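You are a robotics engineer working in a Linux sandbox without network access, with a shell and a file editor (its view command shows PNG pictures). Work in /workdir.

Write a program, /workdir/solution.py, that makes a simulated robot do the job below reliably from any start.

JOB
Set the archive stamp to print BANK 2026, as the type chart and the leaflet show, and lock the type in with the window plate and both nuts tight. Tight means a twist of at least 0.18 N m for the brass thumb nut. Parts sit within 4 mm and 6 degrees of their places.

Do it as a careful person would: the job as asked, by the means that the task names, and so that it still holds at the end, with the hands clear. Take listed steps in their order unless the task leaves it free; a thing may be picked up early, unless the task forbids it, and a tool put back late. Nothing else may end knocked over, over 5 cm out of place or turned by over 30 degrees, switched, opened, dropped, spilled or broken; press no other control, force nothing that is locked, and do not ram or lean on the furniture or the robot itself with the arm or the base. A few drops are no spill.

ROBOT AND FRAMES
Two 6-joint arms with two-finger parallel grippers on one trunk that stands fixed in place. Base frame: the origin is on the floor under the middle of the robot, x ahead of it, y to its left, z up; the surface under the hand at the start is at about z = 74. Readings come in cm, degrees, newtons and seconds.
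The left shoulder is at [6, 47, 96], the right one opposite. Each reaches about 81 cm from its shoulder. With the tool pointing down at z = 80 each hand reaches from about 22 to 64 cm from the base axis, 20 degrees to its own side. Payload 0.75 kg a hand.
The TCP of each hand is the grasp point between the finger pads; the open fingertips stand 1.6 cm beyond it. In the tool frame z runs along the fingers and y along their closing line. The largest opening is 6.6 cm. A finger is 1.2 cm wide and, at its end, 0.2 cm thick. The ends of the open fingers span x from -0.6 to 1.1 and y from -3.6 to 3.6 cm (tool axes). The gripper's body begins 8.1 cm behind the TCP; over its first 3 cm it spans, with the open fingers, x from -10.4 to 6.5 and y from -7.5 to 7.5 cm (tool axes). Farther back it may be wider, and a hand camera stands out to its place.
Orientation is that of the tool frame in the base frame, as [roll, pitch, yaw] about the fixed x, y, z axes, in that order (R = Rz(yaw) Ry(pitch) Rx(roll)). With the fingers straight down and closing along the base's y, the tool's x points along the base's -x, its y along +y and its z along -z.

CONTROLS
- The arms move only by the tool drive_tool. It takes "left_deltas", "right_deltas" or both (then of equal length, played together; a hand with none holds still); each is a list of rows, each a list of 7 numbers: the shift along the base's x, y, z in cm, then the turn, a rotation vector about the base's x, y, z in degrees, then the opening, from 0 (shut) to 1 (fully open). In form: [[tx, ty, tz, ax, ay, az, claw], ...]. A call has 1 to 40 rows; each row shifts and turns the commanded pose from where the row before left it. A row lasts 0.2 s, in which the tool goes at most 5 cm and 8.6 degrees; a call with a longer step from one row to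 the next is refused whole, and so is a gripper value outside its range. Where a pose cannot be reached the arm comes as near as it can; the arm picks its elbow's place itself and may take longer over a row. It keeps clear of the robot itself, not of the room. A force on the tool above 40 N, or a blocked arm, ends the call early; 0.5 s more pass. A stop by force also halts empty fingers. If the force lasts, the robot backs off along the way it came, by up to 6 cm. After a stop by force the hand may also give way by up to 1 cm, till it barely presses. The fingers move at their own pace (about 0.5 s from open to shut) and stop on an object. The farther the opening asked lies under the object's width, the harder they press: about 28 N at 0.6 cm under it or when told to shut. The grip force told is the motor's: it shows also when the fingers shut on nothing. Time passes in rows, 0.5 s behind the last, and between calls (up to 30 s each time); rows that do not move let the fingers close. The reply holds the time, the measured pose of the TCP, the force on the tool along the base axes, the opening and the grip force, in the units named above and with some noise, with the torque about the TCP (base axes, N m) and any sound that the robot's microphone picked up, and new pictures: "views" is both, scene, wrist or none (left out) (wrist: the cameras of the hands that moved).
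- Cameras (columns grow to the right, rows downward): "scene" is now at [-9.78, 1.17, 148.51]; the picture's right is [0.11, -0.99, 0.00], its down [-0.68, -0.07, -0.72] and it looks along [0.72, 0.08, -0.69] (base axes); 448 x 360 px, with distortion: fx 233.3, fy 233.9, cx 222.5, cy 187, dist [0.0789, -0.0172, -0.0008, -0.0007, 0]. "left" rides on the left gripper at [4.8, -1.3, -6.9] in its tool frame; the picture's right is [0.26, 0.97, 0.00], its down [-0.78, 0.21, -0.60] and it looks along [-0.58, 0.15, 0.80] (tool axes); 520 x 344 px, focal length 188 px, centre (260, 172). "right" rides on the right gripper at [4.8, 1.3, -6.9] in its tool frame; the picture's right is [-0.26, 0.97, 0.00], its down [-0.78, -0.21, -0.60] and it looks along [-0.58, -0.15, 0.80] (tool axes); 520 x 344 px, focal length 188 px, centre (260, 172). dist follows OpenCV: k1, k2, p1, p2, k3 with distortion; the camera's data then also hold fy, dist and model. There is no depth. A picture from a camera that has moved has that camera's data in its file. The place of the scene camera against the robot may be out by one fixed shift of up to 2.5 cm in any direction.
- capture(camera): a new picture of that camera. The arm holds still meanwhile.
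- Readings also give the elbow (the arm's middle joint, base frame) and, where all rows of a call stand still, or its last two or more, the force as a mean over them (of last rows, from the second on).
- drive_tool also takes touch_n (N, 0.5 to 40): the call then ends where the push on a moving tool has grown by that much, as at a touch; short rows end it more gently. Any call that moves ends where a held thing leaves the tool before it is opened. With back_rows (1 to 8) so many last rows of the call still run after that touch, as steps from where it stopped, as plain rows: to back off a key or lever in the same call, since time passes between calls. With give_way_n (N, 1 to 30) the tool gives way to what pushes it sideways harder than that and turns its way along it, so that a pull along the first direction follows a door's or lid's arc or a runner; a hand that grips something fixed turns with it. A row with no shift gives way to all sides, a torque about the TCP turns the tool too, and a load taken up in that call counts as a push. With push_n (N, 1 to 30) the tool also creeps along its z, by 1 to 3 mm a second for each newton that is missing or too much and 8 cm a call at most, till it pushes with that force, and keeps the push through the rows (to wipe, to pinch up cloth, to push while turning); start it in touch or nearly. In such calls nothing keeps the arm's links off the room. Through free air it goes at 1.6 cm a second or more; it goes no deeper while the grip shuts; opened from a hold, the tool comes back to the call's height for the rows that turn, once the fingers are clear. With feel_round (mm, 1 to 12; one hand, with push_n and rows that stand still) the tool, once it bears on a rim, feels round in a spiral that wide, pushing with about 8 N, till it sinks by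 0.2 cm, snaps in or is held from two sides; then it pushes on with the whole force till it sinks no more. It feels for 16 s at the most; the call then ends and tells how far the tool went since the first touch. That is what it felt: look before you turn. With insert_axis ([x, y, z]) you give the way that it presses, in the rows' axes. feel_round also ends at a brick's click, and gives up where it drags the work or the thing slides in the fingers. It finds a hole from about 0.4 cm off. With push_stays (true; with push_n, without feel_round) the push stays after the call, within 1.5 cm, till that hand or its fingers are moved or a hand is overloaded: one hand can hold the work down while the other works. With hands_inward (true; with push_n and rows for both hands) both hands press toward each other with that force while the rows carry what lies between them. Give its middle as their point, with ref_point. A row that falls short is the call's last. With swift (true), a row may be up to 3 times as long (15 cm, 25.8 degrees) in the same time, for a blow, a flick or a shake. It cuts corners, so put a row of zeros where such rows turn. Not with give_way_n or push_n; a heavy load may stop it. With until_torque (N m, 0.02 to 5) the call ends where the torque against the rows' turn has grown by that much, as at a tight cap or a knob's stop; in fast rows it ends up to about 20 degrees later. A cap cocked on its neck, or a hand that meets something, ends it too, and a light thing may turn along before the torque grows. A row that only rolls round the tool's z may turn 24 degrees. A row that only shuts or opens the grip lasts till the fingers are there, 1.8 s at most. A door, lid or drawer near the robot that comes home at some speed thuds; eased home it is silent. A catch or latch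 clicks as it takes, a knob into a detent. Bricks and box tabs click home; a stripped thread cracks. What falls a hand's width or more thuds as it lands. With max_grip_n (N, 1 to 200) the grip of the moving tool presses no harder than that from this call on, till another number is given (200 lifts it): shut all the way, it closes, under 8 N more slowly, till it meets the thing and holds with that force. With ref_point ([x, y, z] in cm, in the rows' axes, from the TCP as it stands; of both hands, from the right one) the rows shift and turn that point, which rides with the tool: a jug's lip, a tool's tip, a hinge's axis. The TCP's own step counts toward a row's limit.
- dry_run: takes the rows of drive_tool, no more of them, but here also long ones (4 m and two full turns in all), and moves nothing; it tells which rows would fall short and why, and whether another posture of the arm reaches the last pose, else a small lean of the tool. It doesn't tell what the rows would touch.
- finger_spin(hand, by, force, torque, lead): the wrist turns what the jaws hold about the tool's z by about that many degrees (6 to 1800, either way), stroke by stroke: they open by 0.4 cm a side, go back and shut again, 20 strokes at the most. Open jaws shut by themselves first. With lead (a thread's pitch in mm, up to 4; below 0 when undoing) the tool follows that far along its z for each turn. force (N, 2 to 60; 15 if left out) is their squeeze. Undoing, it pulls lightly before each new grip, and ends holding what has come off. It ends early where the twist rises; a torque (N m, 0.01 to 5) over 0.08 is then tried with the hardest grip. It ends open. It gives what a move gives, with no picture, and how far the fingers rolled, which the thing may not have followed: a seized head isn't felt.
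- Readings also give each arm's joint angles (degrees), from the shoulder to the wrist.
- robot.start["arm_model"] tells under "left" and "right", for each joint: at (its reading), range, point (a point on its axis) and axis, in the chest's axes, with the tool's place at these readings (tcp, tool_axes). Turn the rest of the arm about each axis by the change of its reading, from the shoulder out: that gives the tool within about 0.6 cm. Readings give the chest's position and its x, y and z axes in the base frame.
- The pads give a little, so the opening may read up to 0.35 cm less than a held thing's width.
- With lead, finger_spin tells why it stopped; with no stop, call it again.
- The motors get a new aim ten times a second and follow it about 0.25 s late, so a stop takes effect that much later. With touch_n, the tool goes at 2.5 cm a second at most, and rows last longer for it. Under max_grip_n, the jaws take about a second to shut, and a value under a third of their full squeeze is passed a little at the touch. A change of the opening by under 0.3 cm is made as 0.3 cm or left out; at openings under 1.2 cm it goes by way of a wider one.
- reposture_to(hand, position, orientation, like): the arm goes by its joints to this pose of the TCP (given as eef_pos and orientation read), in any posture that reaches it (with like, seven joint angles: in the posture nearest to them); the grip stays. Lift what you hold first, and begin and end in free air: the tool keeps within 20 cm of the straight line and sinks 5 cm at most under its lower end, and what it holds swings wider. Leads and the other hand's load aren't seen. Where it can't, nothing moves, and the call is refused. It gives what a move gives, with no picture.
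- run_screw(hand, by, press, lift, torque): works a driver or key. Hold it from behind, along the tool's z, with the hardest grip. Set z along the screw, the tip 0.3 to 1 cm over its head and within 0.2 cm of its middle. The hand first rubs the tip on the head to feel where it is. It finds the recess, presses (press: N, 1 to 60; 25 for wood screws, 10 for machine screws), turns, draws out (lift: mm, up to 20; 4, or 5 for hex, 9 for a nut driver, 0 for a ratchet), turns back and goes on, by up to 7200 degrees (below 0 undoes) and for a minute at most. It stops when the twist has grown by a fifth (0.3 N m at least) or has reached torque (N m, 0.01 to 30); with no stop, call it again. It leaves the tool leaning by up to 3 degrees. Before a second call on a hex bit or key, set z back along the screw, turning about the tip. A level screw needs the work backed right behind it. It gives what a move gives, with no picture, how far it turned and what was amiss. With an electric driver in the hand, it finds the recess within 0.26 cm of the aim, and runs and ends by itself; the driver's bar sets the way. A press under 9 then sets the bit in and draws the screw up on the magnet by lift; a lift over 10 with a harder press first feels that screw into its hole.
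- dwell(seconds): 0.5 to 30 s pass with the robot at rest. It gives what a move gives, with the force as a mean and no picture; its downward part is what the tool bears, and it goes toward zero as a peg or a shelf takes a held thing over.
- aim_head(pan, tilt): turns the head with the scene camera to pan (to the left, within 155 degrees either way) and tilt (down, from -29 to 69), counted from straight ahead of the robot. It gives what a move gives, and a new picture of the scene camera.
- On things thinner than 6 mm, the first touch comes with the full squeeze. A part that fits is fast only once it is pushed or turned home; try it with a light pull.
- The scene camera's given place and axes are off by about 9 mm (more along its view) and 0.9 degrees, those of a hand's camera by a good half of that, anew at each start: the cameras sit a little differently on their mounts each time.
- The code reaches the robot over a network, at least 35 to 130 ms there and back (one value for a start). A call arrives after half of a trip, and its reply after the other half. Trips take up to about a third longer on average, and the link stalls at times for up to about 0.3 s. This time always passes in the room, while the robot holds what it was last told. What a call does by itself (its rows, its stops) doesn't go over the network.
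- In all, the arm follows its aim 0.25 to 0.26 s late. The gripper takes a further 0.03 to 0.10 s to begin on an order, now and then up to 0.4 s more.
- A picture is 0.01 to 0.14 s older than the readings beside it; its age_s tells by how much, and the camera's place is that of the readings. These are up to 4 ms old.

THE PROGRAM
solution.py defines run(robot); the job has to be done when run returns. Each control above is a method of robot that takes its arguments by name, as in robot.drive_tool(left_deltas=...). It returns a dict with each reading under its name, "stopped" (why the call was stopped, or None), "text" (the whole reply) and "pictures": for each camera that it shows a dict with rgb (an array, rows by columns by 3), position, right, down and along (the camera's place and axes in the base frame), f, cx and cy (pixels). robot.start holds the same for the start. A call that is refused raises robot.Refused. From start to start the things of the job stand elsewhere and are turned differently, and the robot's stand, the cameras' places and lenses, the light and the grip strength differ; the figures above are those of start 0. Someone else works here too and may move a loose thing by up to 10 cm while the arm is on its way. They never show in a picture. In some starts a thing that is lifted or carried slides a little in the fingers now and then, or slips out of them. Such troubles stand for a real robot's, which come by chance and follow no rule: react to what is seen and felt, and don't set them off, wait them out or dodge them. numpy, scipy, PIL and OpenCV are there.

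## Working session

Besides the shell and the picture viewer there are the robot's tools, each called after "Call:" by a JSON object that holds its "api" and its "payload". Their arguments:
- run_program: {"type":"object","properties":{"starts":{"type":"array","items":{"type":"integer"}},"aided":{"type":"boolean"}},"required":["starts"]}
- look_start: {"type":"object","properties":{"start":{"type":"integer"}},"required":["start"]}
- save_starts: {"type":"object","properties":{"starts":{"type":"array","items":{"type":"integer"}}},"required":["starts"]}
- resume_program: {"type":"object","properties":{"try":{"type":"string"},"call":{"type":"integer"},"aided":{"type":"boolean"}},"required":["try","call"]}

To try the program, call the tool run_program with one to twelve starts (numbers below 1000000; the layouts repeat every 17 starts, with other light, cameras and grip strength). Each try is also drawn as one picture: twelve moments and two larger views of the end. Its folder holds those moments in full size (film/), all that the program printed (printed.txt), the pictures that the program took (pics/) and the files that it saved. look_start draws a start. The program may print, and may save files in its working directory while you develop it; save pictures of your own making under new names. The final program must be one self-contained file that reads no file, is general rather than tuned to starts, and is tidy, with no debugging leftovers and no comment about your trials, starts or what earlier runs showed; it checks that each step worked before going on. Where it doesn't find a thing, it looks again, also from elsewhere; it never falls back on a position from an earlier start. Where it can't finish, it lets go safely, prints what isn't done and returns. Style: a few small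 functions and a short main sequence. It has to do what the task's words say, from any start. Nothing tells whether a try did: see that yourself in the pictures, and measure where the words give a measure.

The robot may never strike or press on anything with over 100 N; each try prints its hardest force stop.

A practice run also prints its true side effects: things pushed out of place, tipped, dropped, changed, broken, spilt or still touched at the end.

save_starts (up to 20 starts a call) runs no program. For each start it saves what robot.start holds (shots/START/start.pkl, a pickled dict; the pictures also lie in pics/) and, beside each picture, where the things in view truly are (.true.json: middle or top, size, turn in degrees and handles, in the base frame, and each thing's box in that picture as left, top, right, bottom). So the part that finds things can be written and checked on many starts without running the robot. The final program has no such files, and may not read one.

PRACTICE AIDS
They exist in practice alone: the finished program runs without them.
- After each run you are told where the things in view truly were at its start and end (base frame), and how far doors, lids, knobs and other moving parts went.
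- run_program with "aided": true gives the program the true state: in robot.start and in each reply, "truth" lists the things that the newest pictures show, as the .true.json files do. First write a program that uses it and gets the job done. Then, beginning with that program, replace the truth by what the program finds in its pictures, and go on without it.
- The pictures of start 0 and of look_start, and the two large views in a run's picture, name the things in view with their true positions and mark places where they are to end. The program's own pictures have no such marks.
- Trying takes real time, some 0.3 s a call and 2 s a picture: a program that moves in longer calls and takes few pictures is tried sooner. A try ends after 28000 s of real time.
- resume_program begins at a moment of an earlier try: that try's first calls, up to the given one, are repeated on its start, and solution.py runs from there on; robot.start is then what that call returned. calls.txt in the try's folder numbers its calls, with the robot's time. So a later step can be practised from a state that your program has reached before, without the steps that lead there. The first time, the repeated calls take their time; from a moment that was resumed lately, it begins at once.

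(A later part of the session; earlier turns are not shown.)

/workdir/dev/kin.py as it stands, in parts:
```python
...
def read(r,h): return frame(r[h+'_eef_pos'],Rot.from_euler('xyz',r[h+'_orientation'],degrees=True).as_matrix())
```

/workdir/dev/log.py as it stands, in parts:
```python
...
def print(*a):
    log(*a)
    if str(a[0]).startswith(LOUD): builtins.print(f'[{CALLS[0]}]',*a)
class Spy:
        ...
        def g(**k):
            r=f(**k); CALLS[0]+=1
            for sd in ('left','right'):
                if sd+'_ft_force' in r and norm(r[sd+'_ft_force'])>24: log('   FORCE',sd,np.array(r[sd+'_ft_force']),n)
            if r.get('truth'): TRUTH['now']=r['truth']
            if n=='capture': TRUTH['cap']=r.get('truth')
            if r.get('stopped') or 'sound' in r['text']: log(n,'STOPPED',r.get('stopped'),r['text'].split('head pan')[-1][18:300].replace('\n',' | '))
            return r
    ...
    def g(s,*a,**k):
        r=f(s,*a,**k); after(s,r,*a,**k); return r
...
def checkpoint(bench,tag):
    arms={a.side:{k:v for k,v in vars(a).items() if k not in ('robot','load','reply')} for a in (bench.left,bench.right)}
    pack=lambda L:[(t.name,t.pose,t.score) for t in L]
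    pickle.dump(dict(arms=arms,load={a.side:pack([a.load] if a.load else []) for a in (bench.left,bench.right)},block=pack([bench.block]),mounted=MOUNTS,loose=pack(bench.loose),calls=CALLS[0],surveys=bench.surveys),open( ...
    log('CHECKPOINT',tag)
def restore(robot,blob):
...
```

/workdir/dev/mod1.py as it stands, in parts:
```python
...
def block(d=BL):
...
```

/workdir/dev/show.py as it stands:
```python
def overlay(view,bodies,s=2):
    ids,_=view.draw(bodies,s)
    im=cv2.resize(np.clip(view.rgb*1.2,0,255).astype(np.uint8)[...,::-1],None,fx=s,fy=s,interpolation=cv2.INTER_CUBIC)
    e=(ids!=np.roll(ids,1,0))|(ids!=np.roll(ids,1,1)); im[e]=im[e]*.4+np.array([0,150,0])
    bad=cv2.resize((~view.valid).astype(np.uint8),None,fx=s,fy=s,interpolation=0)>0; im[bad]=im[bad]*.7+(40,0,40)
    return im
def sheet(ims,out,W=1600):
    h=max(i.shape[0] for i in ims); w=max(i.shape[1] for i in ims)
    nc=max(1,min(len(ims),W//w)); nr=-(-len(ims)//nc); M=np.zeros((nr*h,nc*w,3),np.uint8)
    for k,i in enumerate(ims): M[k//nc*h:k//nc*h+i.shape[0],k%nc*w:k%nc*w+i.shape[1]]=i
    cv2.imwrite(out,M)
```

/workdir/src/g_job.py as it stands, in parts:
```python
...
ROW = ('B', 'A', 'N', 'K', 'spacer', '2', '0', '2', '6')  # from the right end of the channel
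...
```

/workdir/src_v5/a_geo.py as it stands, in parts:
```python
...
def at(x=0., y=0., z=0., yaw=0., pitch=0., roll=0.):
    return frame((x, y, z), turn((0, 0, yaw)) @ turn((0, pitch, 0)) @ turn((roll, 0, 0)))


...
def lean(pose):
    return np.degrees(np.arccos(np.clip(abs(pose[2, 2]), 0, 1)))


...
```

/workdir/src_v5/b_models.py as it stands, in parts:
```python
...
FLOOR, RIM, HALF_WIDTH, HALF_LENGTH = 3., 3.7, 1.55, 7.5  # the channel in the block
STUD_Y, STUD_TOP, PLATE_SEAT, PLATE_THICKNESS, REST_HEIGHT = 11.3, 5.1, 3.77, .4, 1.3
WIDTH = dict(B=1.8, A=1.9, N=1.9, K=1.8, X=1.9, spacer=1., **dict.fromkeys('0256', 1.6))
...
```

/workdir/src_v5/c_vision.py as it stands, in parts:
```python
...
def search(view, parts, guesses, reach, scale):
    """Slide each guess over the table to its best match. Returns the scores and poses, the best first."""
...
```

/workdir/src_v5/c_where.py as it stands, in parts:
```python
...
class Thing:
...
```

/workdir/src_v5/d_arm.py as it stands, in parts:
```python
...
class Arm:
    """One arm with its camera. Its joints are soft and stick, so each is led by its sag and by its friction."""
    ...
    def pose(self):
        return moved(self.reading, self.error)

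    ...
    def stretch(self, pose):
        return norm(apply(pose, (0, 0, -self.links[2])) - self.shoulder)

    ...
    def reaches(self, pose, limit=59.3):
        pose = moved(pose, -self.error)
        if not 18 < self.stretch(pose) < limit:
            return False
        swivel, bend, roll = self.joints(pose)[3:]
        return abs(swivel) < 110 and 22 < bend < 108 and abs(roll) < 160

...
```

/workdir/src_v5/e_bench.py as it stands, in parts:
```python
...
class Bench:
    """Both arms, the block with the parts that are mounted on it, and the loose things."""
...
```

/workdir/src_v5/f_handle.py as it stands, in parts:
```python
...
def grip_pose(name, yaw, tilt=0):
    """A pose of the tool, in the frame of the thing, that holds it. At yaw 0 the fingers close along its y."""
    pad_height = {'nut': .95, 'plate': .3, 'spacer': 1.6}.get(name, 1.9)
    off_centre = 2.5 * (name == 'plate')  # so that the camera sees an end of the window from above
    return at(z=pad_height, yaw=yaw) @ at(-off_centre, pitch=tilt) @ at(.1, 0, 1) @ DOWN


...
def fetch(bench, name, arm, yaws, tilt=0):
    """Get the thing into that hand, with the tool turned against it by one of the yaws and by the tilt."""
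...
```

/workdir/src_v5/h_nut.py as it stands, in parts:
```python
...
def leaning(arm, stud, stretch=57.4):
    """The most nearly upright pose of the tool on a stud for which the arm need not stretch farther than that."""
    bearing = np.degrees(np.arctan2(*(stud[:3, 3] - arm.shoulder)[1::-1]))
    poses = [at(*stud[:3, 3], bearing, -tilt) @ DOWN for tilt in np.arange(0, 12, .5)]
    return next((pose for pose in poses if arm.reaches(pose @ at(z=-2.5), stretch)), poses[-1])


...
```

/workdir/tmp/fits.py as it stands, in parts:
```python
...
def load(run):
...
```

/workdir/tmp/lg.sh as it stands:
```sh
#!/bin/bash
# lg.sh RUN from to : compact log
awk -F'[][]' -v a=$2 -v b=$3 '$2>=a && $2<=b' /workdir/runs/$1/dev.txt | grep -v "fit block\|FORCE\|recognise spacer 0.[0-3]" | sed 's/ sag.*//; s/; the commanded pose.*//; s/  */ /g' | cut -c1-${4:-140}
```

```bash
cd /workdir && tmp/lg.sh 062_start108 76 135 150 | grep -v " to \["; ls runs/062_start108/film | head -20; ls runs/062_start108/pics | head
```

```text
[76] grip 0 0.0
[76] Trouble: the fingers missed A.
[77] grip 1.4 1.4
[79] grip 6.6 6.6
[121] recognise nut 0.13 [73.32 53.94 73.97] 2
[121] recognise nut 0.01 [73.57 53.49 73.87] 11
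[121] recognise 2 0.86 [37.61 44.66 73.38] 20
[121] recognise 2 0.83 [37.44 45.03 73.86] 20
[121] recognise N 0.75 [34.77 35.66 73.92] 14
[121] recognise N 0.78 [33.65 35.84 73.59] 15
[121] recognise 5 0.80 [42.73 35.66 73.77] 6
[121] recognise 5 0.80 [41.74 35.89 73.41] 7
[121] recognise 0 0.82 [35.36 31.31 73.58] -23
[121] recognise 0 0.78 [35.17 31.86 73.69] -21
[121] recognise spacer 0.70 [35.00 25.57 74.07] -21
[121] recognise spacer 0.69 [35.31 25.02 74.22] -21
[121] recognise spacer -0.04 [75.60 17.39 73.87] -73
[121] recognise A 0.80 [57.76 -0.80 74.65] -42
[121] recognise A 0.81 [57.91 -0.74 74.87] -43
[121] recognise nut 0.88 [63.41 -3.15 74.40] -2
[121] recognise nut 0.86 [63.48 -3.36 74.05] 33
[121] recognise 2 0.81 [42.00 -10.97 74.14] -6
[121] recognise 2 0.78 [41.89 -10.49 74.16] -8
[121] recognise 6 0.82 [50.71 -11.58 73.99] -18
[121] recognise 6 0.83 [50.34 -11.05 74.53] -18
[121] recognise nut 0.89 [56.89 -13.48 73.87] 11
[121] recognise nut 0.89 [56.62 -13.17 74.27] -18
[121] recognise X 0.83 [49.93 -16.10 74.11] -7
[121] recognise X 0.80 [49.77 -15.91 74.80] -8
[121] recognise K 0.79 [50.37 -21.21 73.77] 1
[121] recognise K 0.81 [50.38 -20.92 74.66] 3
[121] recognise spacer 0.40 [70.53 -27.01 74.04] 72
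[124] recognise A 0.80 [57.10 -0.81 74.64] -42
[124] fit A 0.47 [-0.06 -0.81 0.80 -0.34 -0.03 2.09]
[124] error r [-0.03 -0.04 -0.82 0.28 -0.20 0.00]
[126] fit A 0.93 [0.05 0.70 -0.19 1.11 -1.85 -1.93]
[126] error r [0.19 -0.08 -0.58 0.65 1.93 -0.02]
[128] grip 0 2.08
[131] fit A 0.93 [0.00 -0.01 0.02 0.13 0.06 -0.05]
[135] grip 3.88 3.88
00_0s.png
01_34s.png
02_85s.png
03_130s.png
04_188s.png
05_263s.png
06_402s.png
07_557s.png
08_692s.png
09_815s.png
10_1017s.png
11_1189s.png
000_left.json
000_left.png
000_right.json
000_right.png
000_scene.json
000_scene.png
006_right.json
006_right.png
008_right.json
008_right.png
```

```bash
cd /workdir && cat > tmp/gs.py <<'EOF'
import re,sys,glob,numpy as np
for f in sorted(sum([glob.glob(f'runs/{p}*/dev.txt') for p in sys.argv[1:]],[])):
    L=[l for l in open(f) if 'FORCE' not in l]
    for i,l in enumerate(L):
        if re.search(r'grip 0 ',l):
            seq=[];j=i-1
            while re.search(r'[lr] to \[',L[j]):
                m=re.search(r'([lr]) to \[(.*?)\] off \[(.*?)\]',L[j]); seq.insert(0,np.array(m[3].split(),float)[:3]); p=np.array(m[2].split(),float); s=m[1]; j-=1
            if seq and (np.linalg.norm(seq[-1]*(1,1,.5))>.2 or len(seq)>2):
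                sh=np.array([6,47 if s=='l' else -47])
                print(f[5:17],l.split()[0],s,p,'r=%.1f'%np.linalg.norm(p[:2]-sh),' '.join(str(x) for x in seq),l.split()[-1])
EOF
python tmp/gs.py 057 062 | cut -c1-220
```

```text
057_start100 [247] l [32.98  1.57 76.9 ] r=52.8 [ 0.15  0.07 -0.07] [ 0.    0.08 -0.32] [-0.05  0.06 -0.13] 2.08
057_start101 [188] l [33.1  -0.96 76.9 ] r=55.1 [-0.19  0.09 -0.25] [-0.13  0.05 -0.23] [ 0.04 -0.03 -0.08] 2.1
057_start101 [386] r [ 61.43 -17.73  75.95] r=62.7 [0.16 0.11 0.12] [ 0.02 -0.09 -0.31] [ 0.01 -0.09 -0.02] 2.49
057_start101 [583] l [29.62  2.46 75.95] r=50.4 [0.01 0.16 0.08] [-0.01  0.16 -0.22] [-0.01 -0.07  0.03] 2.44
057_start102 [96] l [33.2   0.67 76.9 ] r=53.7 [0.   0.15 0.1 ] [-0.07  0.13 -0.22] [-0.1   0.   -0.17] 2.1
057_start102 [286] r [ 41.25 -15.69  76.9 ] r=47.1 [-0.14  0.06  0.1 ] [-0.14  0.06 -0.18] [-0.12 -0.13 -0.16] [ 0.02  0.   -0.08] 2.08
057_start102 [341] l [33.97  2.18 76.9 ] r=52.8 [-0.14  0.06 -0.24] [-0.09  0.05 -0.29] [-0.09  0.17 -0.28] [-0.05  0.14 -0.23] 2.1
057_start102 [365] l [61.17 29.69 76.6 ] r=57.8 [-0.19  0.02 -0.  ] [-0.2  -0.   -0.19] [-0.12 -0.02 -0.19] [-0.06 -0.03 -0.11] 4.51
057_start103 [225] r [54.73 -3.54 76.87] r=65.3 [-0.18 -0.06 -0.08] [-0.09 -0.14 -0.25] [0.17 0.07 0.3 ] [-0.1  -0.29 -0.53] 1.5
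057_start104 [75] l [35.15 -1.24 76.9 ] r=56.4 [-0.13 -0.01  0.16] [-0.03 -0.14  0.07] [ 0.08 -0.08  0.08] 2.11
057_start104 [100] l [35.64 38.69 76.9 ] r=30.8 [ 0.17 -0.09  0.06] [ 0.13 -0.12  0.02] [ 0.07 -0.01  0.17] 2.11
057_start104 [183] l [50.98 41.49 76.9 ] r=45.3 [-0.07 -0.15 -0.  ] [-0.06 -0.15 -0.07] [0.06 0.02 0.01] 2.11
057_start104 [356] l [58.13 32.17 76.6 ] r=54.2 [ 0.03 -0.18  0.02] [-0.06  0.1  -0.27] [0.05 0.06 0.1 ] 4.53
057_start104 [529] l [33.5   0.54 75.95] r=54.0 [-0.13  0.08 -0.2 ] [ 0.14 -0.23  0.06] [-0.05  0.07 -0.18] 2.48
062_start106 [92] l [31.5   2.08 76.9 ] r=51.7 [ 0.15  0.04 -0.02] [-0.11  0.08 -0.11] [-0.11  0.08 -0.1 ] 2.07
062_start106 [139] r [ 40.41 -12.86  76.9 ] r=48.5 [-0.05 -0.27 -0.2 ] [0.29 0.22 0.14] [ 0.03  0.03 -0.08] 2.07
062_start108 [76] l [55.69  1.14 76.8 ] r=67.6 [-0.12  0.14  0.08] [-0.31  0.22 -0.31] [-0.5   0.41 -0.73] [-0.45  0.45 -0.85] 0.0
062_start108 [147] l [32.87  1.23 76.9 ] r=53.1 [-0.14  0.22 -0.34] [ 0.28 -0.37  0.44] [ 0.04 -0.06  0.06] 2.09
062_start108 [487] l [33.61 -0.12 75.95] r=54.6 [-0.12  0.14 -0.08] [-0.16  0.13 -0.21] [-0.07 -0.   -0.07] 2.45
062_start108 [584] r [ 56.02 -14.08  75.95] r=59.9 [ 0.14 -0.14  0.01] [-0.13 -0.01 -0.33] [-0.12 -0.04  0.13] 2.44
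062_start109 [149] l [32.99 29.75 76.9 ] r=32.0 [-0.13  0.07 -0.14] [ 0.21 -0.11  0.25] [-0.03  0.02 -0.07] 2.08
062_start110 [199] l [59.84 16.21 76.9 ] r=62.0 [-0.22  0.01 -1.06] [-0.28  0.05 -0.73] [-0.45  0.16 -1.  ] [-0.26  0.15 -0.32] 2.09
062_start111 [135] l [32.96  1.93 76.9 ] r=52.5 [-0.04  0.13 -0.19] [-0.05  0.06 -0.38] [-0.07  0.04 -0.26] [-0.09 -0.   -0.21] 2.08
062_start111 [440] r [66.59 -9.92 75.82] r=71.0 [-0.15  0.03  0.03] [0.21 0.01 0.15] [-0.09  0.09 -0.13] 2.46
062_start112 [216] l [37.7  27.46 76.9 ] r=37.2 [ 0.04 -0.19  0.05] [-0.04  0.14 -0.16] [ 0.08 -0.05  0.23] [ 0.01  0.02 -0.  ] 2.11
```

```bash
cd /workdir && ls tmp/*.py dev; ls shots | tr '\n' ' '; grep -l "can_take" tmp/*.py dev/*.py
```

```text
tmp/common.py
tmp/crop.py
tmp/e1.py
tmp/fb.py
tmp/fits.py
tmp/fk.py
tmp/fr.py
tmp/fz.py
tmp/gs.py
tmp/lib.py
tmp/n1.py
tmp/n2.py
tmp/p1.py
tmp/p2.py
tmp/p3.py
tmp/ph.py
tmp/pl.py
tmp/plan.py
tmp/prof.py
tmp/reach.py
tmp/sub.py
tmp/sv.py
tmp/t.py
tmp/t10.py
tmp/t11.py
tmp/t12.py
tmp/t2.py
tmp/t3.py
tmp/t4.py
tmp/t5.py
tmp/t6.py
tmp/t7.py
tmp/t8.py
tmp/t9.py
tmp/up.py
tmp/v1.py
tmp/v2.py
tmp/v3.py
tmp/x.py
tmp/z.py

dev:
arm0.py
blob.py
e1.py
e2.py
e3.py
kin.py
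log.py
mod0.py
mod1.py
nutlib.py
r1.py
r10.py
r11.py
r12.py
r13.py
r14.py
r15.py
r16.py
r17.py
r18.py
r19.py
r2.py
r20.py
r21.py
r3.py
r4.py
r5.py
r6.py
r7.py
r8.py
r9.py
shape.py
show.py
verbose.py
vis0.py
0 1 10 11 12 13 14 15 16 2 3 4 5 6 7 8 9 dev/r14.py
```

```bash
cd /workdir && cat tmp/plan.py; cat tmp/lib.py | head -30; python - <<'EOF'
import json
t=json.load(open('shots/0/pics/000_scene.true.json')) if __import__('os').path.exists('shots/0/pics/000_scene.true.json') else None
print(str(t)[:1500])
EOF
ls shots/0 shots/0/pics
```

```text
exec(open('/workdir/tmp/lib.py').read())
import json
NAMES={'letter b type':'B','letter a type':'A','letter n type':'N','letter k type':'K','letter x type':'X','type spacer':'spacer','figure two type':'2','figure nought type':'0','figure six type':'6','figure five type':'5','brass thumb nut':'nut','window plate':'plate','stamp block':'block'}
def world(s):
    T={}
    for c in ('scene','left','right'):
        for t in json.load(open(f'shots/{s}/pics/000_{c}.true.json'))['things']: T[(t['name'],tuple(t['centre']))]=t
    return [Thing(NAMES[n],at(c[0],c[1],74+1.3*(n=='window plate'),t['yaw']+90),1) for (n,c),t in T.items() if n in NAMES]
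def fake_arm(side,st):
    a=Arm.__new__(Arm); a.side=side; model=st['arm_model'][side]
    sh,el,wr=np.array(model['point'])[[1,3,5]]; a.shoulder=sh+st['chest position']; a.links=norm([el-sh,wr-el,model['tcp']-wr],axis=1); a.error=np.zeros(6); a.load=None
    return a
def take(bench,arm,thing,grip):
    tool=thing.pose@grip; g=grip
    skew=(np.degrees(np.arctan2(g[1,1],g[0,1]))+45)%90-45
    arm.hold=inv(g)@at(yaw=skew); arm.load=thing; bench.loose.remove(thing)
    if lean(tool)>.5 or (abs(skew)>.5 and thing.name!='nut'): OUT.append('%s %s tilt %.0f%s skew %.0f q %s'%(thing.name,arm.side[0],lean(tool),'v' if tool[2,0]<0 else '^',skew,np.round(arm.joints(tool)[3:]).astype(int)))
    elif arm.side=='right': OUT.append(thing.name+' r')
def put_down(bench,arm,pose):
    arm.load.pose=pose; bench.loose.append(arm.load); arm.load=None
if __name__=='__main__':
  for s in range(17):
    st=pickle.load(open(f'shots/{s}/start.pkl','rb')); b=Bench.__new__(Bench); b.left,b.right=fake_arm('left',st),fake_arm('right',st)
    b.arms=b.left,b.right; W=world(s); b.block=[t for t in W if t.name=='block'][0]; b.loose=[t for t in W if t.name!='block']; OUT=[]; t0=time.time()
    for n,arm,y in [(n,b.left,[-90]) for n in (*ROW,'plate')]+[('nut',b.right,range(-180,180,15)),('nut',b.left,range(-180,180,15))]:
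        try: fetch(b,n,arm,y)
        except Trouble as e: OUT.append('!!'+str(e))
        arm.load=None
    print(s,'%.0fs'%(time.time()-t0),' | '.join(OUT))
import sys,pickle,time,os
for f in sorted(os.listdir('/workdir/src')):
    exec(compile(open('/workdir/src/'+f).read(),f,'exec'))
np.set_printoptions(precision=2,suppress=True,linewidth=200)
exec(open('/workdir/dev/show.py').read())
{'time_s': 0.0, 'things': [{'name': 'letter b type', 'centre': [50.2, 38.0, 75.3], 'size': [1.8, 3.0, 2.6], 'yaw': -105.0, 'tilt': 0, 'foot_top_z': [74.0, 76.6], 'box': [144, 208, 153, 218]}, {'name': 'letter a type', 'centre': [35.6, -12.0, 75.3], 'size': [1.9, 3.0, 2.6], 'yaw': -72.0, 'tilt': 0, 'foot_top_z': [74.0, 76.6], 'box': [275, 249, 284, 260]}, {'name': 'letter n type', 'centre': [33.3, 39.6, 75.3], 'size': [1.9, 3.0, 2.6], 'yaw': -97.0, 'tilt': 0, 'foot_top_z': [74.0, 76.6], 'box': [123, 245, 134, 257]}, {'name': 'letter k type', 'centre': [38.4, -25.5, 75.3], 'size': [1.8, 3.0, 2.6], 'yaw': -108.0, 'tilt': 0, 'foot_top_z': [74.0, 76.6], 'box': [315, 245, 324, 257]}, {'name': 'type spacer', 'centre': [44.0, 31.1, 75.0], 'size': [1.0, 3.0, 2.0], 'yaw': -105.0, 'tilt': 0, 'foot_top_z': [74.0, 76.0], 'box': [159, 223, 165, 232]}, {'name': 'figure two type', 'centre': [41.5, -15.4, 75.3], 'size': [1.6, 3.0, 2.6], 'yaw': -112.0, 'tilt': 0, 'foot_top_z': [74.0, 76.6], 'box': [284, 235, 291, 246]}, {'name': 'figure nought type', 'centre': [49.9, 29.3, 75.3], 'size': [1.6, 3.0, 2.6], 'yaw': -77.0, 'tilt': 0, 'foot_top_z': [74.0, 76.6], 'box': [168, 210, 173, 219]}, {'name': 'figure two type', 'centre': [47.7, 42.8, 75.3], 'size': [1.6, 3.0, 2.6], 'yaw': -87.0, 'tilt': 0, 'foot_top_z': [74.0, 76.6], 'box': [130, 212, 138, 222]}, {'name': 'figure six type', 'centre': [48.4, -9.9, 75.3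], 'size': [1.6, 3.0, 2.6], 'yaw': -120.0, 'tilt': 0, 'foot_top_z': [74.0, 76.6], 'box': [26
shots/0:
pics
start.pkl

shots/0/pics:
000_left.json
000_left.png
000_left.true.json
000_right.json
000_right.png
000_right.true.json
000_scene.json
000_scene.png
000_scene.true.json
```

```bash
cd /workdir && cat > tmp/plan.py <<'EOF'
exec(open('/workdir/tmp/lib.py').read())
import json
NAMES={'letter b type':'B','letter a type':'A','letter n type':'N','letter k type':'K','letter x type':'X','type spacer':'spacer','figure two type':'2','figure nought type':'0','figure six type':'6','figure five type':'5','brass thumb nut':'nut','window plate':'plate','stamp block':'block'}
def world(s):
    T={}
    for c in ('scene','left','right'):
        for t in json.load(open(f'shots/{s}/pics/000_{c}.true.json'))['things']: T[(t['name'],tuple(t['centre']))]=t
    return [Thing(NAMES[n],at(c[0],c[1],74+1.3*(n=='window plate'),t['yaw']+90),1) for (n,c),t in T.items() if n in NAMES]
def fake_arm(side,st):
    a=Arm.__new__(Arm); a.side=side; model=st['arm_model'][side]
    sh,el,wr=np.array(model['point'])[[1,3,5]]; a.shoulder=sh+st['chest position']; a.links=norm([el-sh,wr-el,model['tcp']-wr],axis=1); a.error=np.zeros(6); a.load=None
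    return a
def take(bench,arm,thing,grip):
    tool=thing.pose@grip; g=grip
    skew=(np.degrees(np.arctan2(g[1,1],g[0,1]))+45)%90-45
    arm.hold=inv(g)@at(yaw=skew); arm.load=thing; bench.loose.remove(thing); N[0]+=1
    if arm.stretch(tool)>57 or lean(tool)>15: OUT.append('%s %s tilt %.0f skew %.0f st %.1f'%(thing.name,arm.side[0],lean(tool),skew*(thing.name!='nut'),arm.stretch(tool)))
def put_down(bench,arm,pose):
    arm.load.pose=pose; bench.loose.append(arm.load); arm.load=None
N=[0]
if __name__=='__main__':
  for s in range(17):
    st=pickle.load(open(f'shots/{s}/start.pkl','rb')); b=Bench.__new__(Bench); b.left,b.right=fake_arm('left',st),fake_arm('right',st)
    b.arms=b.left,b.right; W=world(s); b.block=[t for t in W if t.name=='block'][0]; b.loose=[t for t in W if t.name!='block']; OUT=[]; t0=time.time(); N[0]=0
    start=-HALF_LENGTH
    for n,arm,y in [(n,b.left,[-90]) for n in (*ROW,'plate')]+[('nut',b.left,sorted(range(-180,180,15),key=abs)),('nut',b.right,sorted(range(-180,180,15),key=abs))]:
        tilt=0
        if n in WIDTH:
            p=b.block.pose@at(0,start+WIDTH[n]/2,FLOOR); start+=WIDTH[n]
            tilt=max([t for t in range(0,-12,-2) if arm.reaches(p@grip_pose(n,-90,t),56.5)],default=-12)
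        if n=='nut': tilt=-lean(leaning(arm,b.block.pose@at(0,STUD_Y*(1 if arm is b.left else -1),STUD_TOP),58.7))
        try: fetch(b,n,arm,y,tilt)
        except Trouble as e: OUT.append('!!'+str(e))
        arm.load=None
    print(s,'%.0fs'%(time.time()-t0),N[0],' | '.join(OUT))
EOF
python tmp/plan.py
```

```text
0 1s 17 plate l tilt 0 skew 0 st 57.6 | nut r tilt 20 skew -0 st 59.0 | nut r tilt 4 skew -0 st 59.0
1 1s 17 2 r tilt 24 skew 0 st 58.8 | nut l tilt 36 skew 0 st 58.8 | nut r tilt 12 skew 0 st 58.1
2 1s 17 nut r tilt 16 skew -0 st 58.9 | nut r tilt 36 skew -0 st 58.2
3 1s 17 K r tilt 24 skew 0 st 58.4 | plate l tilt 0 skew 0 st 57.1 | nut r tilt 20 skew -0 st 58.2 | nut r tilt 8 skew -0 st 58.7
4 1s 17 2 r tilt 24 skew 0 st 59.0 | 6 r tilt 8 skew 0 st 58.5 | nut r tilt 32 skew -0 st 58.5 | nut r tilt 5 skew -0 st 59.0
5 2s 18 A r tilt 4 skew 0 st 58.8 | 6 r tilt 20 skew -0 st 59.3 | nut r tilt 16 skew -0 st 58.5 | nut r tilt 24 skew 0 st 58.1
6 1s 17 A r tilt 40 skew -8 st 59.2 | nut r tilt 36 skew -0 st 58.9 | nut r tilt 4 skew 0 st 59.0
7 1s 17 6 r tilt 0 skew 0 st 57.6 | plate l tilt 0 skew 0 st 57.7 | nut r tilt 28 skew 0 st 59.0
8 1s 17 0 l tilt 8 skew -0 st 59.1 | 6 r tilt 20 skew 0 st 58.3 | nut r tilt 4 skew -0 st 59.2 | nut r tilt 5 skew -0 st 58.8
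9 1s 17 plate l tilt 0 skew 0 st 57.5 | nut r tilt 28 skew -0 st 58.5 | nut r tilt 40 skew -0 st 58.3
10 1s 16 A l tilt 4 skew 0 st 59.2 | nut r tilt 24 skew 0 st 58.1 | nut r tilt 5 skew -0 st 59.0
11 1s 17 K r tilt 0 skew 0 st 58.0 | nut r tilt 16 skew 0 st 58.5 | nut r tilt 36 skew -0 st 58.7
12 1s 17 K r tilt 8 skew 0 st 58.4 | 6 r tilt 12 skew 0 st 58.9 | plate l tilt 0 skew 0 st 57.7 | nut r tilt 32 skew 0 st 58.3
13 1s 16 6 r tilt 8 skew 0 st 59.1 | nut r tilt 8 skew -0 st 59.1 | nut r tilt 4 skew 0 st 57.3
14 1s 16 A l tilt 4 skew 0 st 58.3 | K r tilt 12 skew 0 st 58.5 | 6 r tilt 4 skew 0 st 58.6 | nut r tilt 24 skew -0 st 58.7 | nut r tilt 4 skew 0 st 59.1
15 1s 17 6 r tilt 16 skew 0 st 58.1 | plate l tilt 0 skew 0 st 58.7 | nut r tilt 24 skew 0 st 58.7 | nut r tilt 5 skew 0 st 59.0
16 1s 17 A l tilt 4 skew 0 st 57.5 | nut r tilt 20 skew -0 st 59.0 | nut r tilt 12 skew -0 st 58.6
```

```bash
cd /workdir && tmp/lg.sh 057_start101 519 530 150; tmp/lg.sh 057_start101 568 640 150 | grep -v "error"; echo; tmp/lg.sh 062_start109 490 500 150 | grep "recog"; tmp/lg.sh 062_start106 470 480 150 | grep "recog"
```

```text
[519] r to [31.99 -47.00 91.00] off [-0.08 -0.03 0.47 0.37 -1.24 0.16] w 4.26
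[520] l to [33.23 1.33 83.45] off [-0.29 0.41 -1.12 1.26 0.61 -0.17] w 4.23
[521] l to [33.23 1.33 83.45] off [-0.09 -0.02 -0.44 0.21 0.24 -0.16] w 4.23
[522] recognise nut 0.93 [32.52 0.92 73.90] 1
[522] fit nut 0.94 [0.01 -0.01 -0.11 0.08 0.28 0.52]
[522] error l [-0.12 -0.54 -0.34 1.32 1.32 -0.07]
[523] l to [32.60 0.84 79.45] off [-0.11 0.14 -0.13 0.08 0.02 0.34] w 4.23
[524] fit nut 0.93 [0.05 0.02 -0.02 0.17 -0.05 0.87]
[524] error l [-0.12 -0.53 -0.32 1.16 1.36 -0.08]
[525] l to [32.64 0.86 75.95] off [-0.08 0.08 -0.12 0.26 0.28 0.24] w 4.23
[526] grip 0 2.44
[527] drive_tool STOPPED stopped in row 4 (left hand): the held thing left the tool
[528] Trouble: stopped in row 4 (left hand): the held thing left the tool
[529] grip 1.4 1.4
[530] l to [32.55 1.00 82.91] off [0.17 -0.12 -0.49 -0.21 -0.22 0.00] w 1.4
[568] l to [42.00 15.00 86.50] off [0.14 -0.17 0.32 -0.15 -0.34 -0.10] w 1.4
[570] l to [33.00 15.00 86.50] off [-0.03 -0.02 0.30 -0.04 -0.15 0.21] w 1.4
[572] l to [24.00 15.00 86.50] off [0.04 0.06 0.15 -0.44 -0.25 0.20] w 1.4
[573] recognise 5 0.83 [42.81 35.95 74.04] 7
[573] recognise 5 0.83 [41.85 35.45 73.87] 5
[573] recognise nut 0.87 [29.77 2.49 73.82] -4
[573] recognise nut 0.90 [30.09 2.69 73.48] 5
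[573] recognise spacer 0.40 [42.97 -2.01 73.83] -87
[573] recognise X 0.79 [49.41 -17.99 73.83] -5
[573] recognise X 0.83 [49.68 -17.36 74.01] -5
[573] recognise spacer 0.41 [17.45 -25.16 73.87] -88
[574] l to [44.65 20.49 84.10] off [-0.12 -0.00 -0.45 0.09 0.51 -0.03] w 1.4
[575] brass 1.127145
[576] l to [30.19 2.70 83.45] off [-0.12 -0.05 -0.13 0.25 0.14 0.03] w 4.2
[577] recognise nut 0.92 [29.43 2.38 73.92] -2
[577] fit nut 0.93 [0.04 0.01 -0.11 -0.20 0.92 -0.55]
[578] l to [29.57 2.40 79.45] off [-0.01 0.05 -0.15 0.13 0.19 0.06] w 4.2
[579] fit nut 0.91 [0.05 0.07 0.06 -0.41 1.37 0.15]
[580] l to [29.62 2.46 75.95] off [0.01 0.16 0.08 -0.20 -0.24 -0.12] w 4.2
[581] l to [29.62 2.46 75.95] off [-0.01 0.16 -0.22 0.28 -0.00 -0.12] w 4.2
[582] l to [29.62 2.46 75.95] off [-0.01 -0.07 0.03 0.06 0.18 -0.01] w 4.2
[583] grip 0 2.44
[584] l to [29.66 2.35 79.57] off [-0.08 0.08 -0.12 0.28 0.23 -0.10] w 2.44
[586] l to [44.76 20.41 84.07] off [0.14 -0.03 0.23 -0.27 -0.28 0.04] w 2.44
[587] fit nut 0.77 [0.03 0.00 0.07 0.01 0.64 0.01]
[588] l to [44.71 20.45 81.69] off [0.08 0.01 0.05 0.03 0.15 0.18] w 2.44
[589] fit nut 0.68 [0.00 -0.00 0.01 0.00 -1.09 0.01]
[590] l to [44.72 20.46 81.09] off [-0.00 0.01 0.00 -0.04 -0.00 0.04] w 2.44
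[594] roll 110.21977879680612 {'until_torque': 0.15} -> False 109.8 Tz -0.02 w 2.44 [44.82 20.90 80.85]
[596] thread [-0.18 0.11 -0.25] rise 1.28 [0.11 0.00 1.99] [0.09 -0.00 1.99]
[597] roll -59.78022120319388 {} -> False -59.5 Tz -0.05 w 2.44 [45.54 20.40 82.36]
[598] l to [45.54 20.40 84.36] off [-0.19 0.12 0.07 -0.08 -0.05 0.40] w 2.44
[599] l to [33.11 1.00 77.49] off [-0.08 -0.03 -0.17 0.08 0.19 -0.05] w 2.44
[600] fit nut 0.72 [0.15 0.04 0.03 -0.03 0.38 -0.01]
[601] l to [32.95 0.96 75.46] off [0.26 -0.00 0.50 -0.25 -0.33 0.03] w 2.44
[603] grip 4.24 4.23
[604] l to [33.31 1.02 79.92] off [-0.07 0.12 -0.09 0.21 0.20 0.20] w 4.23
[605] l to [33.47 1.03 83.45] off [0.07 -0.07 0.05 -0.26 -0.39 -0.01] w 4.23
[606] recognise nut 0.93 [32.99 0.83 73.98] 1
[606] fit nut 0.93 [0.04 0.00 -0.05 -0.07 0.90 0.40]
[607] l to [33.13 0.84 79.45] off [-0.03 0.03 -0.05 0.22 0.01 0.11] w 4.23
[608] fit nut 0.91 [0.02 0.04 0.05 -0.05 1.27 0.38]
[609] l to [33.15 0.87 75.95] off [-0.00 0.01 -0.02 -0.10 -0.16 0.03] w 4.23
[610] grip 0 2.44
[611] l to [33.16 0.90 79.40] off [0.04 0.04 -0.16 0.20 0.20 -0.10] w 2.44
[613] l to [44.74 20.42 83.90] off [0.02 0.09 0.30 -0.07 -0.30 -0.56] w 2.44
[614] fit nut 0.78 [-0.00 -0.00 0.02 0.02 0.06 -0.01]
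[615] l to [44.75 20.42 81.58] off [-0.01 -0.13 -0.11 0.08 0.13 0.04] w 2.44
[616] fit nut 0.69 [0.00 0.00 0.00 -0.01 -0.88 0.03]
[617] l to [44.75 20.42 80.97] off [-0.03 0.02 -0.02 0.05 0.06 0.08] w 2.44
[621] roll 109.89383658343372 {'until_torque': 0.15} -> False 110.1 Tz -0.04 w 2.44 [44.59 20.58 80.21]
[623] thread [0.01 0.13 -0.44] rise 0.27 [0.13 0.01 1.87] [0.11 -0.00 1.87]
[625] roll 165 {'until_torque': 0.15} -> False 164.5 Tz 0.01 w 2.44 [44.76 20.50 80.50]
[627] grip 3.8 3.84
[628] roll -165 {} -> False -164.4 Tz 0.02 w 3.84 [44.87 20.44 80.65]
[629] fit nut 0.10 [0.15 -0.08 0.00 -0.01 0.07 0.00]
[629] Trouble: the nut is not on its stud.
[630] grip 5.24 5.24
[631] l to [44.89 20.45 84.66] off [0.13 -0.09 0.05 -0.24 -0.34 0.00] w 5.24
[632] grip 6.6 6.58
[633] l to [31.99 47.00 91.00] off [0.17 -0.04 0.61 -0.03 -1.08 0.08] w 5.24
[634] r to [27.00 -3.00 88.00] off [-0.05 -0.02 -0.17 0.06 0.05 -0.19] w 6.58
[636] r to [36.00 -3.00 88.00] off [-0.24 0.07 -0.02 -0.04 0.15 -0.29] w 6.58
[638] r to [44.53 -3.56 88.05] off [-0.19 -0.09 -0.19 -0.23 0.39 0.10] w 6.58
[640] r to [51.35 -5.54 87.90] off [0.06 -0.04 -0.51 -0.68 0.42 0.27] w 6.58

[494] recognise 5 0.83 [43.64 36.54 74.16] 2
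[494] recognise 5 0.83 [43.67 36.07 73.88] 1
[494] recognise spacer 0.45 [61.03 16.33 74.49] -9
[494] recognise 0 0.00 [71.08 -1.34 73.74] -130
[494] recognise N 0.19 [73.17 -0.53 74.67] -78
[494] recognise 2 0.04 [71.69 -2.10 73.21] 35
[494] recognise 2 0.02 [70.74 -0.81 73.91] -39
[494] recognise nut 0.85 [56.68 -2.11 73.90] -3
[494] recognise nut 0.41 [55.24 -0.90 73.76] -1
[494] recognise X 0.70 [48.05 -16.62 74.33] -2
[494] recognise X 0.83 [49.70 -16.24 73.95] -2
[494] recognise nut 0.93 [56.49 -24.08 74.03] 1
[494] recognise nut 0.87 [58.02 -24.00 73.80] -16
[499] recognise nut 0.83 [57.22 -1.84 73.84] 1
[475] recognise 5 0.77 [42.50 35.84 74.23] 3
[475] recognise 5 0.78 [42.43 36.53 74.03] 5
[475] recognise nut 0.95 [33.18 1.50 73.86] 3
[475] recognise nut 0.92 [33.51 1.67 73.82] -5
[475] recognise X 0.81 [49.14 -17.17 74.72] -6
[475] recognise X 0.85 [49.17 -17.02 74.52] -5
[475] recognise nut 0.94 [58.46 -18.41 74.07] -3
[475] recognise nut 0.93 [58.66 -18.39 73.93] -1
[479] recognise nut 0.90 [31.81 2.72 73.97] -6
```

```bash
cd /workdir && for s in 106 107 108 109 110 111 112 113; do echo == $s; grep "wring\|CHECKPOINT [pnmN]\|NUT" runs/062_start$s/dev.txt | sed 's/  */ /g' | cut -c1-90 | tr '\n' ';' | sed 's/CHECKPOINT/\n  CP/g; s/0\././g'; echo; done; for s in 106 107 108 109 110 111 112 113; do grep "above" runs/062_start$s/dev.txt | awk '{printf "%s ",$3}'; echo; done
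```

```text
== 106
[403] 
  CP p;[505] NUT 3.9399974 .6550172220417778;[552] wring [.27 .37] 32.7;[558] wring [.21 .30] 33.1;[562] NUT 3.8920653 .12435212796884798;[562] 
  CP n;[594] NUT 4.1211395 .6479577478044263;[643] wring [.18 .21 .28 .35] 33.3;[650] wring [.35] 33.3;[654] NUT 3.9423134 .1865608377871979;[654] 
  CP m;[657] NUT 3.9737132 -.025446403570384746;[668] wring [.07 .25 .40] 32.8;[675] wring [.20 .21 .31] 32.8;[679] NUT 3.8763764 .027378268245271897;[679] 
  CP N;
== 107
[333] 
  CP p;[382] NUT 3.7649355 .5228332949702548;[435] wring [.23 .11 .08 .15 .26 .37] 21.0;[446] wring [.29 .17 .11 .09 .26 .35] 2.8;[450] NUT 3.700358 .05355779263396698;[450] 
  CP n;[495] NUT 4.0354266 .6507770287223877;[554] wring [.19 .23 .25 .26 .05 .14 .23 .23] 21.0;[562] wring [.14 .14 .32] 21.2;[566] NUT 4.0189323 .0601496074198451;[566] 
  CP m;[569] NUT 3.8451133 .0927739201274278;[583] wring [.23 .19 .11 .07 .25 .34] 2.7;[594] wring [.28 .22 .17 .07 .15 .27 .32] 2.8;[598] NUT 3.752253 .11658071695255501;[598] 
  CP N;
== 108
[457] 
  CP p;[508] NUT 3.933722 .649068753334717;[561] wring [.14 .03 .21 .44] 32.8;[569] wring [.10 .14 .17 .43] 32.6;[573] NUT 3.9643042 .07970096532694981;[573] 
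  CP n;[605] NUT 3.8053167 .7184293716517516;[657] wring [.04 .17 .28 .30] 33.5;[665] wring [.20 .07 .14 .41] 33.3;[669] NUT 3.9429727 .10527743638134268;[669] 
  CP m;[672] NUT 3.8942847 -.040445806916480365;[685] wring [.11 .05 .21 .33] 32.8;[693] wring [.21 .02 .20 .31] 33.4;[697] NUT 3.9409373 -.0021137236869321896;[697] 
  CP N;
== 109
[438] 
  CP p;[539] NUT 3.6625755 .6619573984624338;[591] wring [.02 .17 .45] 32.8;[598] wring [.05 .11 .32] 33.2;[602] NUT 3.7891066 .20744189771451715;[602] 
  CP n;[632] NUT 4.2110014 .7082805163205848;[681] wring [.33] 32.9;[686] wring [.30] 33.1;[690] NUT 4.2724543 .06992745640104658;[690] 
  CP m;[693] NUT 3.965689 .016085429004931484;[704] wring [.12 .20 .47] 32.5;[712] wring [.12 .18 .26 .35] 33.1;[716] NUT 3.8872879 .07533555027988825;[716] 
  CP N;
== 110
[376] 
  CP p;[421] NUT 3.8689392 .6291954079951978;[468] wring [.22 .35] 32.8;[473] wring [.30] 32.8;[477] NUT 3.8979318 .06432289615642617;[477] 
  CP n;[508] NUT 3.7456832 .5571226093583448;[561] wring [.37] 33.0;[567] wring [.41] 32.8;[571] NUT 4.206189 .12718677926865496;[571] 
  CP m;[574] NUT 4.113211 -.002470747016687369;[590] wring [.10 .15 .10 .16 .16 .11 .15 .14] 32.7;[606] wring [.11 .27 .36] 33.2;[615] wring [.22 .23 .47] 32.9;[619] NUT 3.891811 .16256928182311015;[619] 
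  CP N;
== 111
[325] 
  CP p;[372] NUT 3.6865094 .4458881902552605;[419] wring [.28 .42] 33.0;[425] wring [.26 .38] 33.2;[429] NUT 3.6362622 .00560381404775967;[429] 
  CP n;[476] NUT 3.9121346 .6678790784995243;[578] NUT 3.8699536 -.08073161677832275;[589] wring [.29 .47] 32.9;[596] wring [.11 .39] 33.2;[600] NUT 3.9761574 .058655766239354534;[600] 
  CP m;[603] NUT 3.9769852 .001103410990126008;[612] wring [.16 .32] 33.4;[618] wring [.18 .34] 33.2;[622] NUT 3.6913993 .0595237237332924;[622] 
  CP N;
== 112
[340] 
  CP p;[387] NUT 3.8265133 .43105326199358274;[443] wring [.10 -.01 .26 .25 .29] 22.9;[452] wring [.10 .15 .11 .27 .34] 22.8;[456] NUT 4.031129 -.06041783942052348;[456] 
  CP n;[489] NUT 4.533683 .7993274464534466;[542] wring [.29 .26 .10 .21 .25 .03 .09] 22.9;[549] wring [.29] 23.3;[553] NUT 4.9809422 .012233176166944304;[553] 
  CP m;[557] NUT 3.937088 .013413234434210608;[570] wring [.17 .17 .11 .28 .38] 22.8;[579] wring [.20 .12 .08 .09 .31] 22.5;[583] NUT 3.8015633 -.008893636288135554;[583] 
  CP N;
== 113
[322] 
  CP p;[367] NUT 3.9812684 .6806811437238025;[415] wring [.18 .21 .31] 22.3;[422] wring [.10 .08 .30] 21.6;[426] NUT 4.080868 .12096083252460232;[426] 
  CP n;[470] NUT 4.6521497 .6546352632230708;[524] wring [.10 .10 .13 .24 .34] 21.6;[533] wring [.23 .18 .12 .15 .33] 22.0;[537] NUT 4.7667017 .08079020745292098;[537] 
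  CP m;[540] NUT 3.9699416 .006952962612658098;[552] wring [.11 .09 .25 .30] 22.5;[560] wring [.25 .15 .12 .30] 21.7;[564] NUT 3.9313743 .13281511422835024;[564] 
  CP N;
0.16 0.18 -0.35 0.29 0.41 0.47 0.20 -0.11 -0.06 0.14 0.08 0.13 
0.03 0.09 0.08 0.07 -0.08 -0.00 -0.02 -0.11 0.01 
0.19 0.18 0.29 0.11 0.15 0.17 0.04 0.10 0.21 
-0.05 -0.08 -0.14 -0.08 0.00 -0.08 -0.13 -0.09 -0.13 -0.08 
0.21 0.15 0.13 0.31 0.15 0.03 0.09 0.21 0.85 0.81 0.18 
-0.00 0.06 0.09 0.17 0.06 0.07 0.05 -0.06 -0.01 
0.17 0.22 0.24 0.24 0.08 0.19 0.10 0.06 0.17 
-0.17 -0.18 -0.11 -0.06 -0.15 -0.27 -0.17 -0.30 -0.14 
```

```bash
cd /workdir && tmp/lg.sh 062_start110 290 330 130 | grep -v error; echo; tmp/lg.sh 062_start109 50 76 130 | grep -v error
```

```text
[290] fit 6 0.93 [-0.08 0.04 -0.04 0.15 0.98 -0.49]
[291] l to [31.84 -0.37 76.90] off [-0.01 -0.03 -0.07 -0.24 0.18 -0.10] w 3.77
[292] grip 0 2.09
[293] l to [31.84 -0.38 80.29] off [-0.01 -0.00 -0.17 0.37 0.32 0.22] w 2.09
[294] l to [44.05 13.46 84.81] off [0.11 -0.06 0.20 -0.13 0.05 -0.22] w 2.09
[295] fit 6 0.76 [-0.00 -0.14 -0.06 0.40 -0.04 0.01]
[296] l to [44.04 16.63 81.37] off [0.03 0.03 -0.00 -0.06 -0.13 0.33] w 2.09
[297] fit 6 0.88 [-0.00 0.01 0.02 -0.13 -0.05 0.02]
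[298] l to [44.07 15.96 81.15] off [-0.13 0.09 -0.14 -0.04 -0.00 -0.13] w 2.09
[298] type [0.40 -0.15 1.10 10.00] [0.27 -0.06 0.96]
[299] l to [44.07 15.96 79.80] off [-0.01 -0.04 0.96 -0.13 -0.20 -0.22] w 2.09
[299] type [0.40 -0.15 -0.25 10.00] [0.40 -0.20 0.71]
[300] l to [42.87 15.91 80.57] off [0.05 -0.10 0.20 0.06 -0.10 -0.12] w 2.09
[300] type [-0.80 -0.15 0.51 10.00] [-0.75 -0.25 0.71]
[301] l to [43.59 15.94 79.58] off [-0.21 -0.37 1.11 -0.72 -0.26 0.12] w 2.07
[301] type [-0.60 -0.15 -0.25 0.00] [-0.79 -0.56 0.86]
[302] l to [44.20 15.62 79.73] off [-0.34 -0.31 0.98 -0.60 -0.14 -0.48] w 2.07
[302] type [0.00 -0.50 -0.10 0.00] [-0.33 -0.84 0.88]
[303] l to [44.19 15.82 79.33] off [-0.10 -0.60 1.35 -0.80 -0.66 -0.07] w 2.07
[303] above 0.85
[303] Trouble: 6 does not go into the channel.
[304] l to [44.09 15.21 84.68] off [0.02 0.09 -0.16 0.19 -0.10 0.41] w 2.07
[305] grip 5.29 5.29
[306] l to [44.05 13.61 84.85] off [-0.07 -0.13 0.05 -0.24 0.10 -0.34] w 2.07
[307] fit 6 0.90 [0.03 0.08 0.01 2.72 0.06 0.09]
[308] l to [44.02 16.67 81.33] off [-0.04 0.00 0.03 0.02 0.25 0.03] w 2.07
[309] fit 6 0.89 [-0.01 0.02 0.04 -0.22 0.00 0.05]
[310] l to [44.06 15.99 81.10] off [-0.12 0.05 -0.16 0.27 -0.03 -0.25] w 2.07
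[310] type [0.40 -0.15 1.10 10.00] [0.28 -0.09 0.94]
[311] l to [44.06 15.99 79.75] off [0.09 -0.12 0.96 -0.53 -0.56 -0.04] w 2.09
[311] type [0.40 -0.15 -0.25 10.00] [0.52 -0.30 0.72]
[312] l to [42.86 15.94 80.51] off [0.20 -0.00 0.23 -0.43 -0.66 0.07] w 2.09
[312] type [-0.80 -0.15 0.52 10.00] [-0.57 -0.17 0.76]
[313] l to [43.57 15.97 79.53] off [0.01 -0.27 1.10 -0.24 -0.81 0.02] w 2.07
[313] type [-0.60 -0.15 -0.25 0.00] [-0.55 -0.43 0.85]
[314] l to [44.18 15.64 79.68] off [-0.21 -0.22 0.96 -0.26 -0.22 0.07] w 2.07
[314] type [0.00 -0.50 -0.10 0.00] [-0.19 -0.73 0.86]
[315] l to [44.17 15.84 79.28] off [-0.13 -0.50 1.31 -0.66 -0.44 0.17] w 2.07
[315] above 0.81
[315] Trouble: 6 does not go into the channel.
[316] l to [44.05 15.35 84.59] off [0.04 0.11 -0.12 0.21 -0.19 0.03] w 2.07
[317] grip 6.6 6.58
[318] l to [33.01 1.07 78.28] off [-0.03 -0.03 -0.15 0.23 0.06 -0.13] w 2.07
[319] fit 6 0.89 [-0.01 0.17 0.09 4.07 0.03 0.10]
[320] l to [33.01 1.09 76.19] off [0.02 0.11 0.66 0.28 0.08 0.31] w 2.07
[322] grip 3.87 3.89
[323] l to [33.05 1.67 80.84] off [-0.04 0.06 -0.11 0.09 -0.10 0.22] w 3.89
[324] l to [33.00 1.00 84.40] off [-0.15 0.15 -0.27 0.50 0.17 0.12] w 3.89
[325] recognise 6 0.81 [32.71 1.20 74.08] -1
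[325] fit 6 0.94 [-0.00 0.06 0.26 0.35 0.32 0.54]
[326] l to [32.71 1.16 80.40] off [0.09 -0.14 0.16 -0.31 -0.22 0.05] w 3.89
[327] fit 6 0.94 [0.00 0.03 -0.04 0.04 0.24 0.24]
[328] l to [32.71 1.19 76.90] off [-0.07 -0.10 0.11 -0.15 0.14 -0.28] w 3.89
[329] grip 0 2.07
[330] l to [32.67 1.07 80.48] off [0.05 -0.03 -0.03 -0.09 -0.09 -0.20] w 2.07

[50] fit B 0.93 [0.00 0.04 -0.02 -0.13 0.06 0.03]
[51] l to [39.44 40.90 76.90] off [-0.04 -0.06 0.09 -0.06 0.13 0.03] w 3.8
[52] grip 0 2.08
[53] l to [39.37 40.85 80.44] off [0.20 -0.04 0.14 -0.11 -0.33 0.62] w 2.08
[54] l to [44.90 1.16 84.96] off [-0.06 0.27 -0.71 0.68 0.47 0.40] w 2.08
[55] fit B 0.92 [-0.02 -0.10 -0.11 0.35 0.01 0.07]
[56] l to [44.90 4.28 81.57] off [0.03 -0.16 -0.05 0.01 -0.17 -0.33] w 2.08
[57] l to [44.90 4.28 81.57] off [-0.18 0.07 -0.35 0.35 0.21 0.02] w 2.08
[58] l to [44.90 4.28 81.57] off [0.07 -0.11 0.04 -0.17 0.04 -0.05] w 2.08
[59] fit B 0.90 [-0.01 0.01 0.02 -0.21 0.05 0.06]
[60] l to [44.91 4.26 81.35] off [0.04 0.08 0.05 -0.01 -0.11 -0.41] w 2.08
[60] type [0.40 0.70 1.10 10.00] [0.44 0.77 1.15]
[61] l to [44.91 4.26 80.00] off [0.08 0.10 0.18 -0.10 -0.19 0.20] w 2.08
[61] type [0.40 0.70 -0.25 10.00] [0.49 0.79 -0.07]
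[62] l to [43.71 4.31 79.98] off [0.10 0.16 -0.22 0.22 0.09 0.27] w 2.08
[62] type [-0.80 0.70 -0.27 10.00] [-0.70 0.88 -0.49]
[63] l to [44.46 4.28 79.78] off [-0.00 0.03 0.12 0.03 -0.14 -0.16] w 2.08
[63] type [-0.60 0.70 -0.25 0.00] [-0.60 0.73 -0.13]
[64] l to [45.01 3.05 79.93] off [0.00 0.03 0.05 -0.16 -0.13 0.15] w 2.08
[64] type [0.00 -0.50 -0.10 0.00] [0.01 -0.48 -0.05]
[65] l to [45.01 3.25 79.53] off [0.00 -0.15 0.45 -0.58 -0.21 -0.33] w 2.08
[65] above -0.05
[67] grip 3.48 3.46
[68] l to [45.02 3.56 83.87] off [0.04 0.03 -0.46 0.32 0.38 -0.15] w 3.46
[69] fit B 0.31 [-0.15 0.04 0.14 0.43 3.01 -1.16]
[69] fit B 0.16 [-0.03 0.13 0.14 1.93 0.69 0.09]
[69] fit B 0.05 [0.19 -0.04 0.10 1.34 0.18 0.62]
[69] fit B 0.48 [0.12 0.22 0.11 0.90 -0.04 -0.08]
[69] fit B 0.07 [-0.01 -0.06 0.03 -0.49 -0.62 0.39]
[69] fit B 0.43 [-0.07 -0.32 -0.03 1.64 0.11 0.02]
[69] SET B 0.48 [-0.15 0.22 0.43 1.47 12.91 -0.18]
[70] l to [44.89 3.53 84.33] off [0.12 -0.01 0.17 -0.34 -0.02 0.11] w 3.46
[72] l to [44.89 3.53 80.33] off [-0.03 -0.06 0.13 0.08 -0.09 0.23] w 3.46
[73] grip 0 2.08
[74] l to [44.92 3.48 83.86] off [-0.14 0.10 -0.41 0.40 0.28 -0.31] w 2.08
[74] Trouble: B did not lie in its place.
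[75] grip 6.6 6.6
[76] l to [32.33 0.89 78.36] off [-0.08 0.06 0.16 -0.30 0.01 0.12] w 2.08
```

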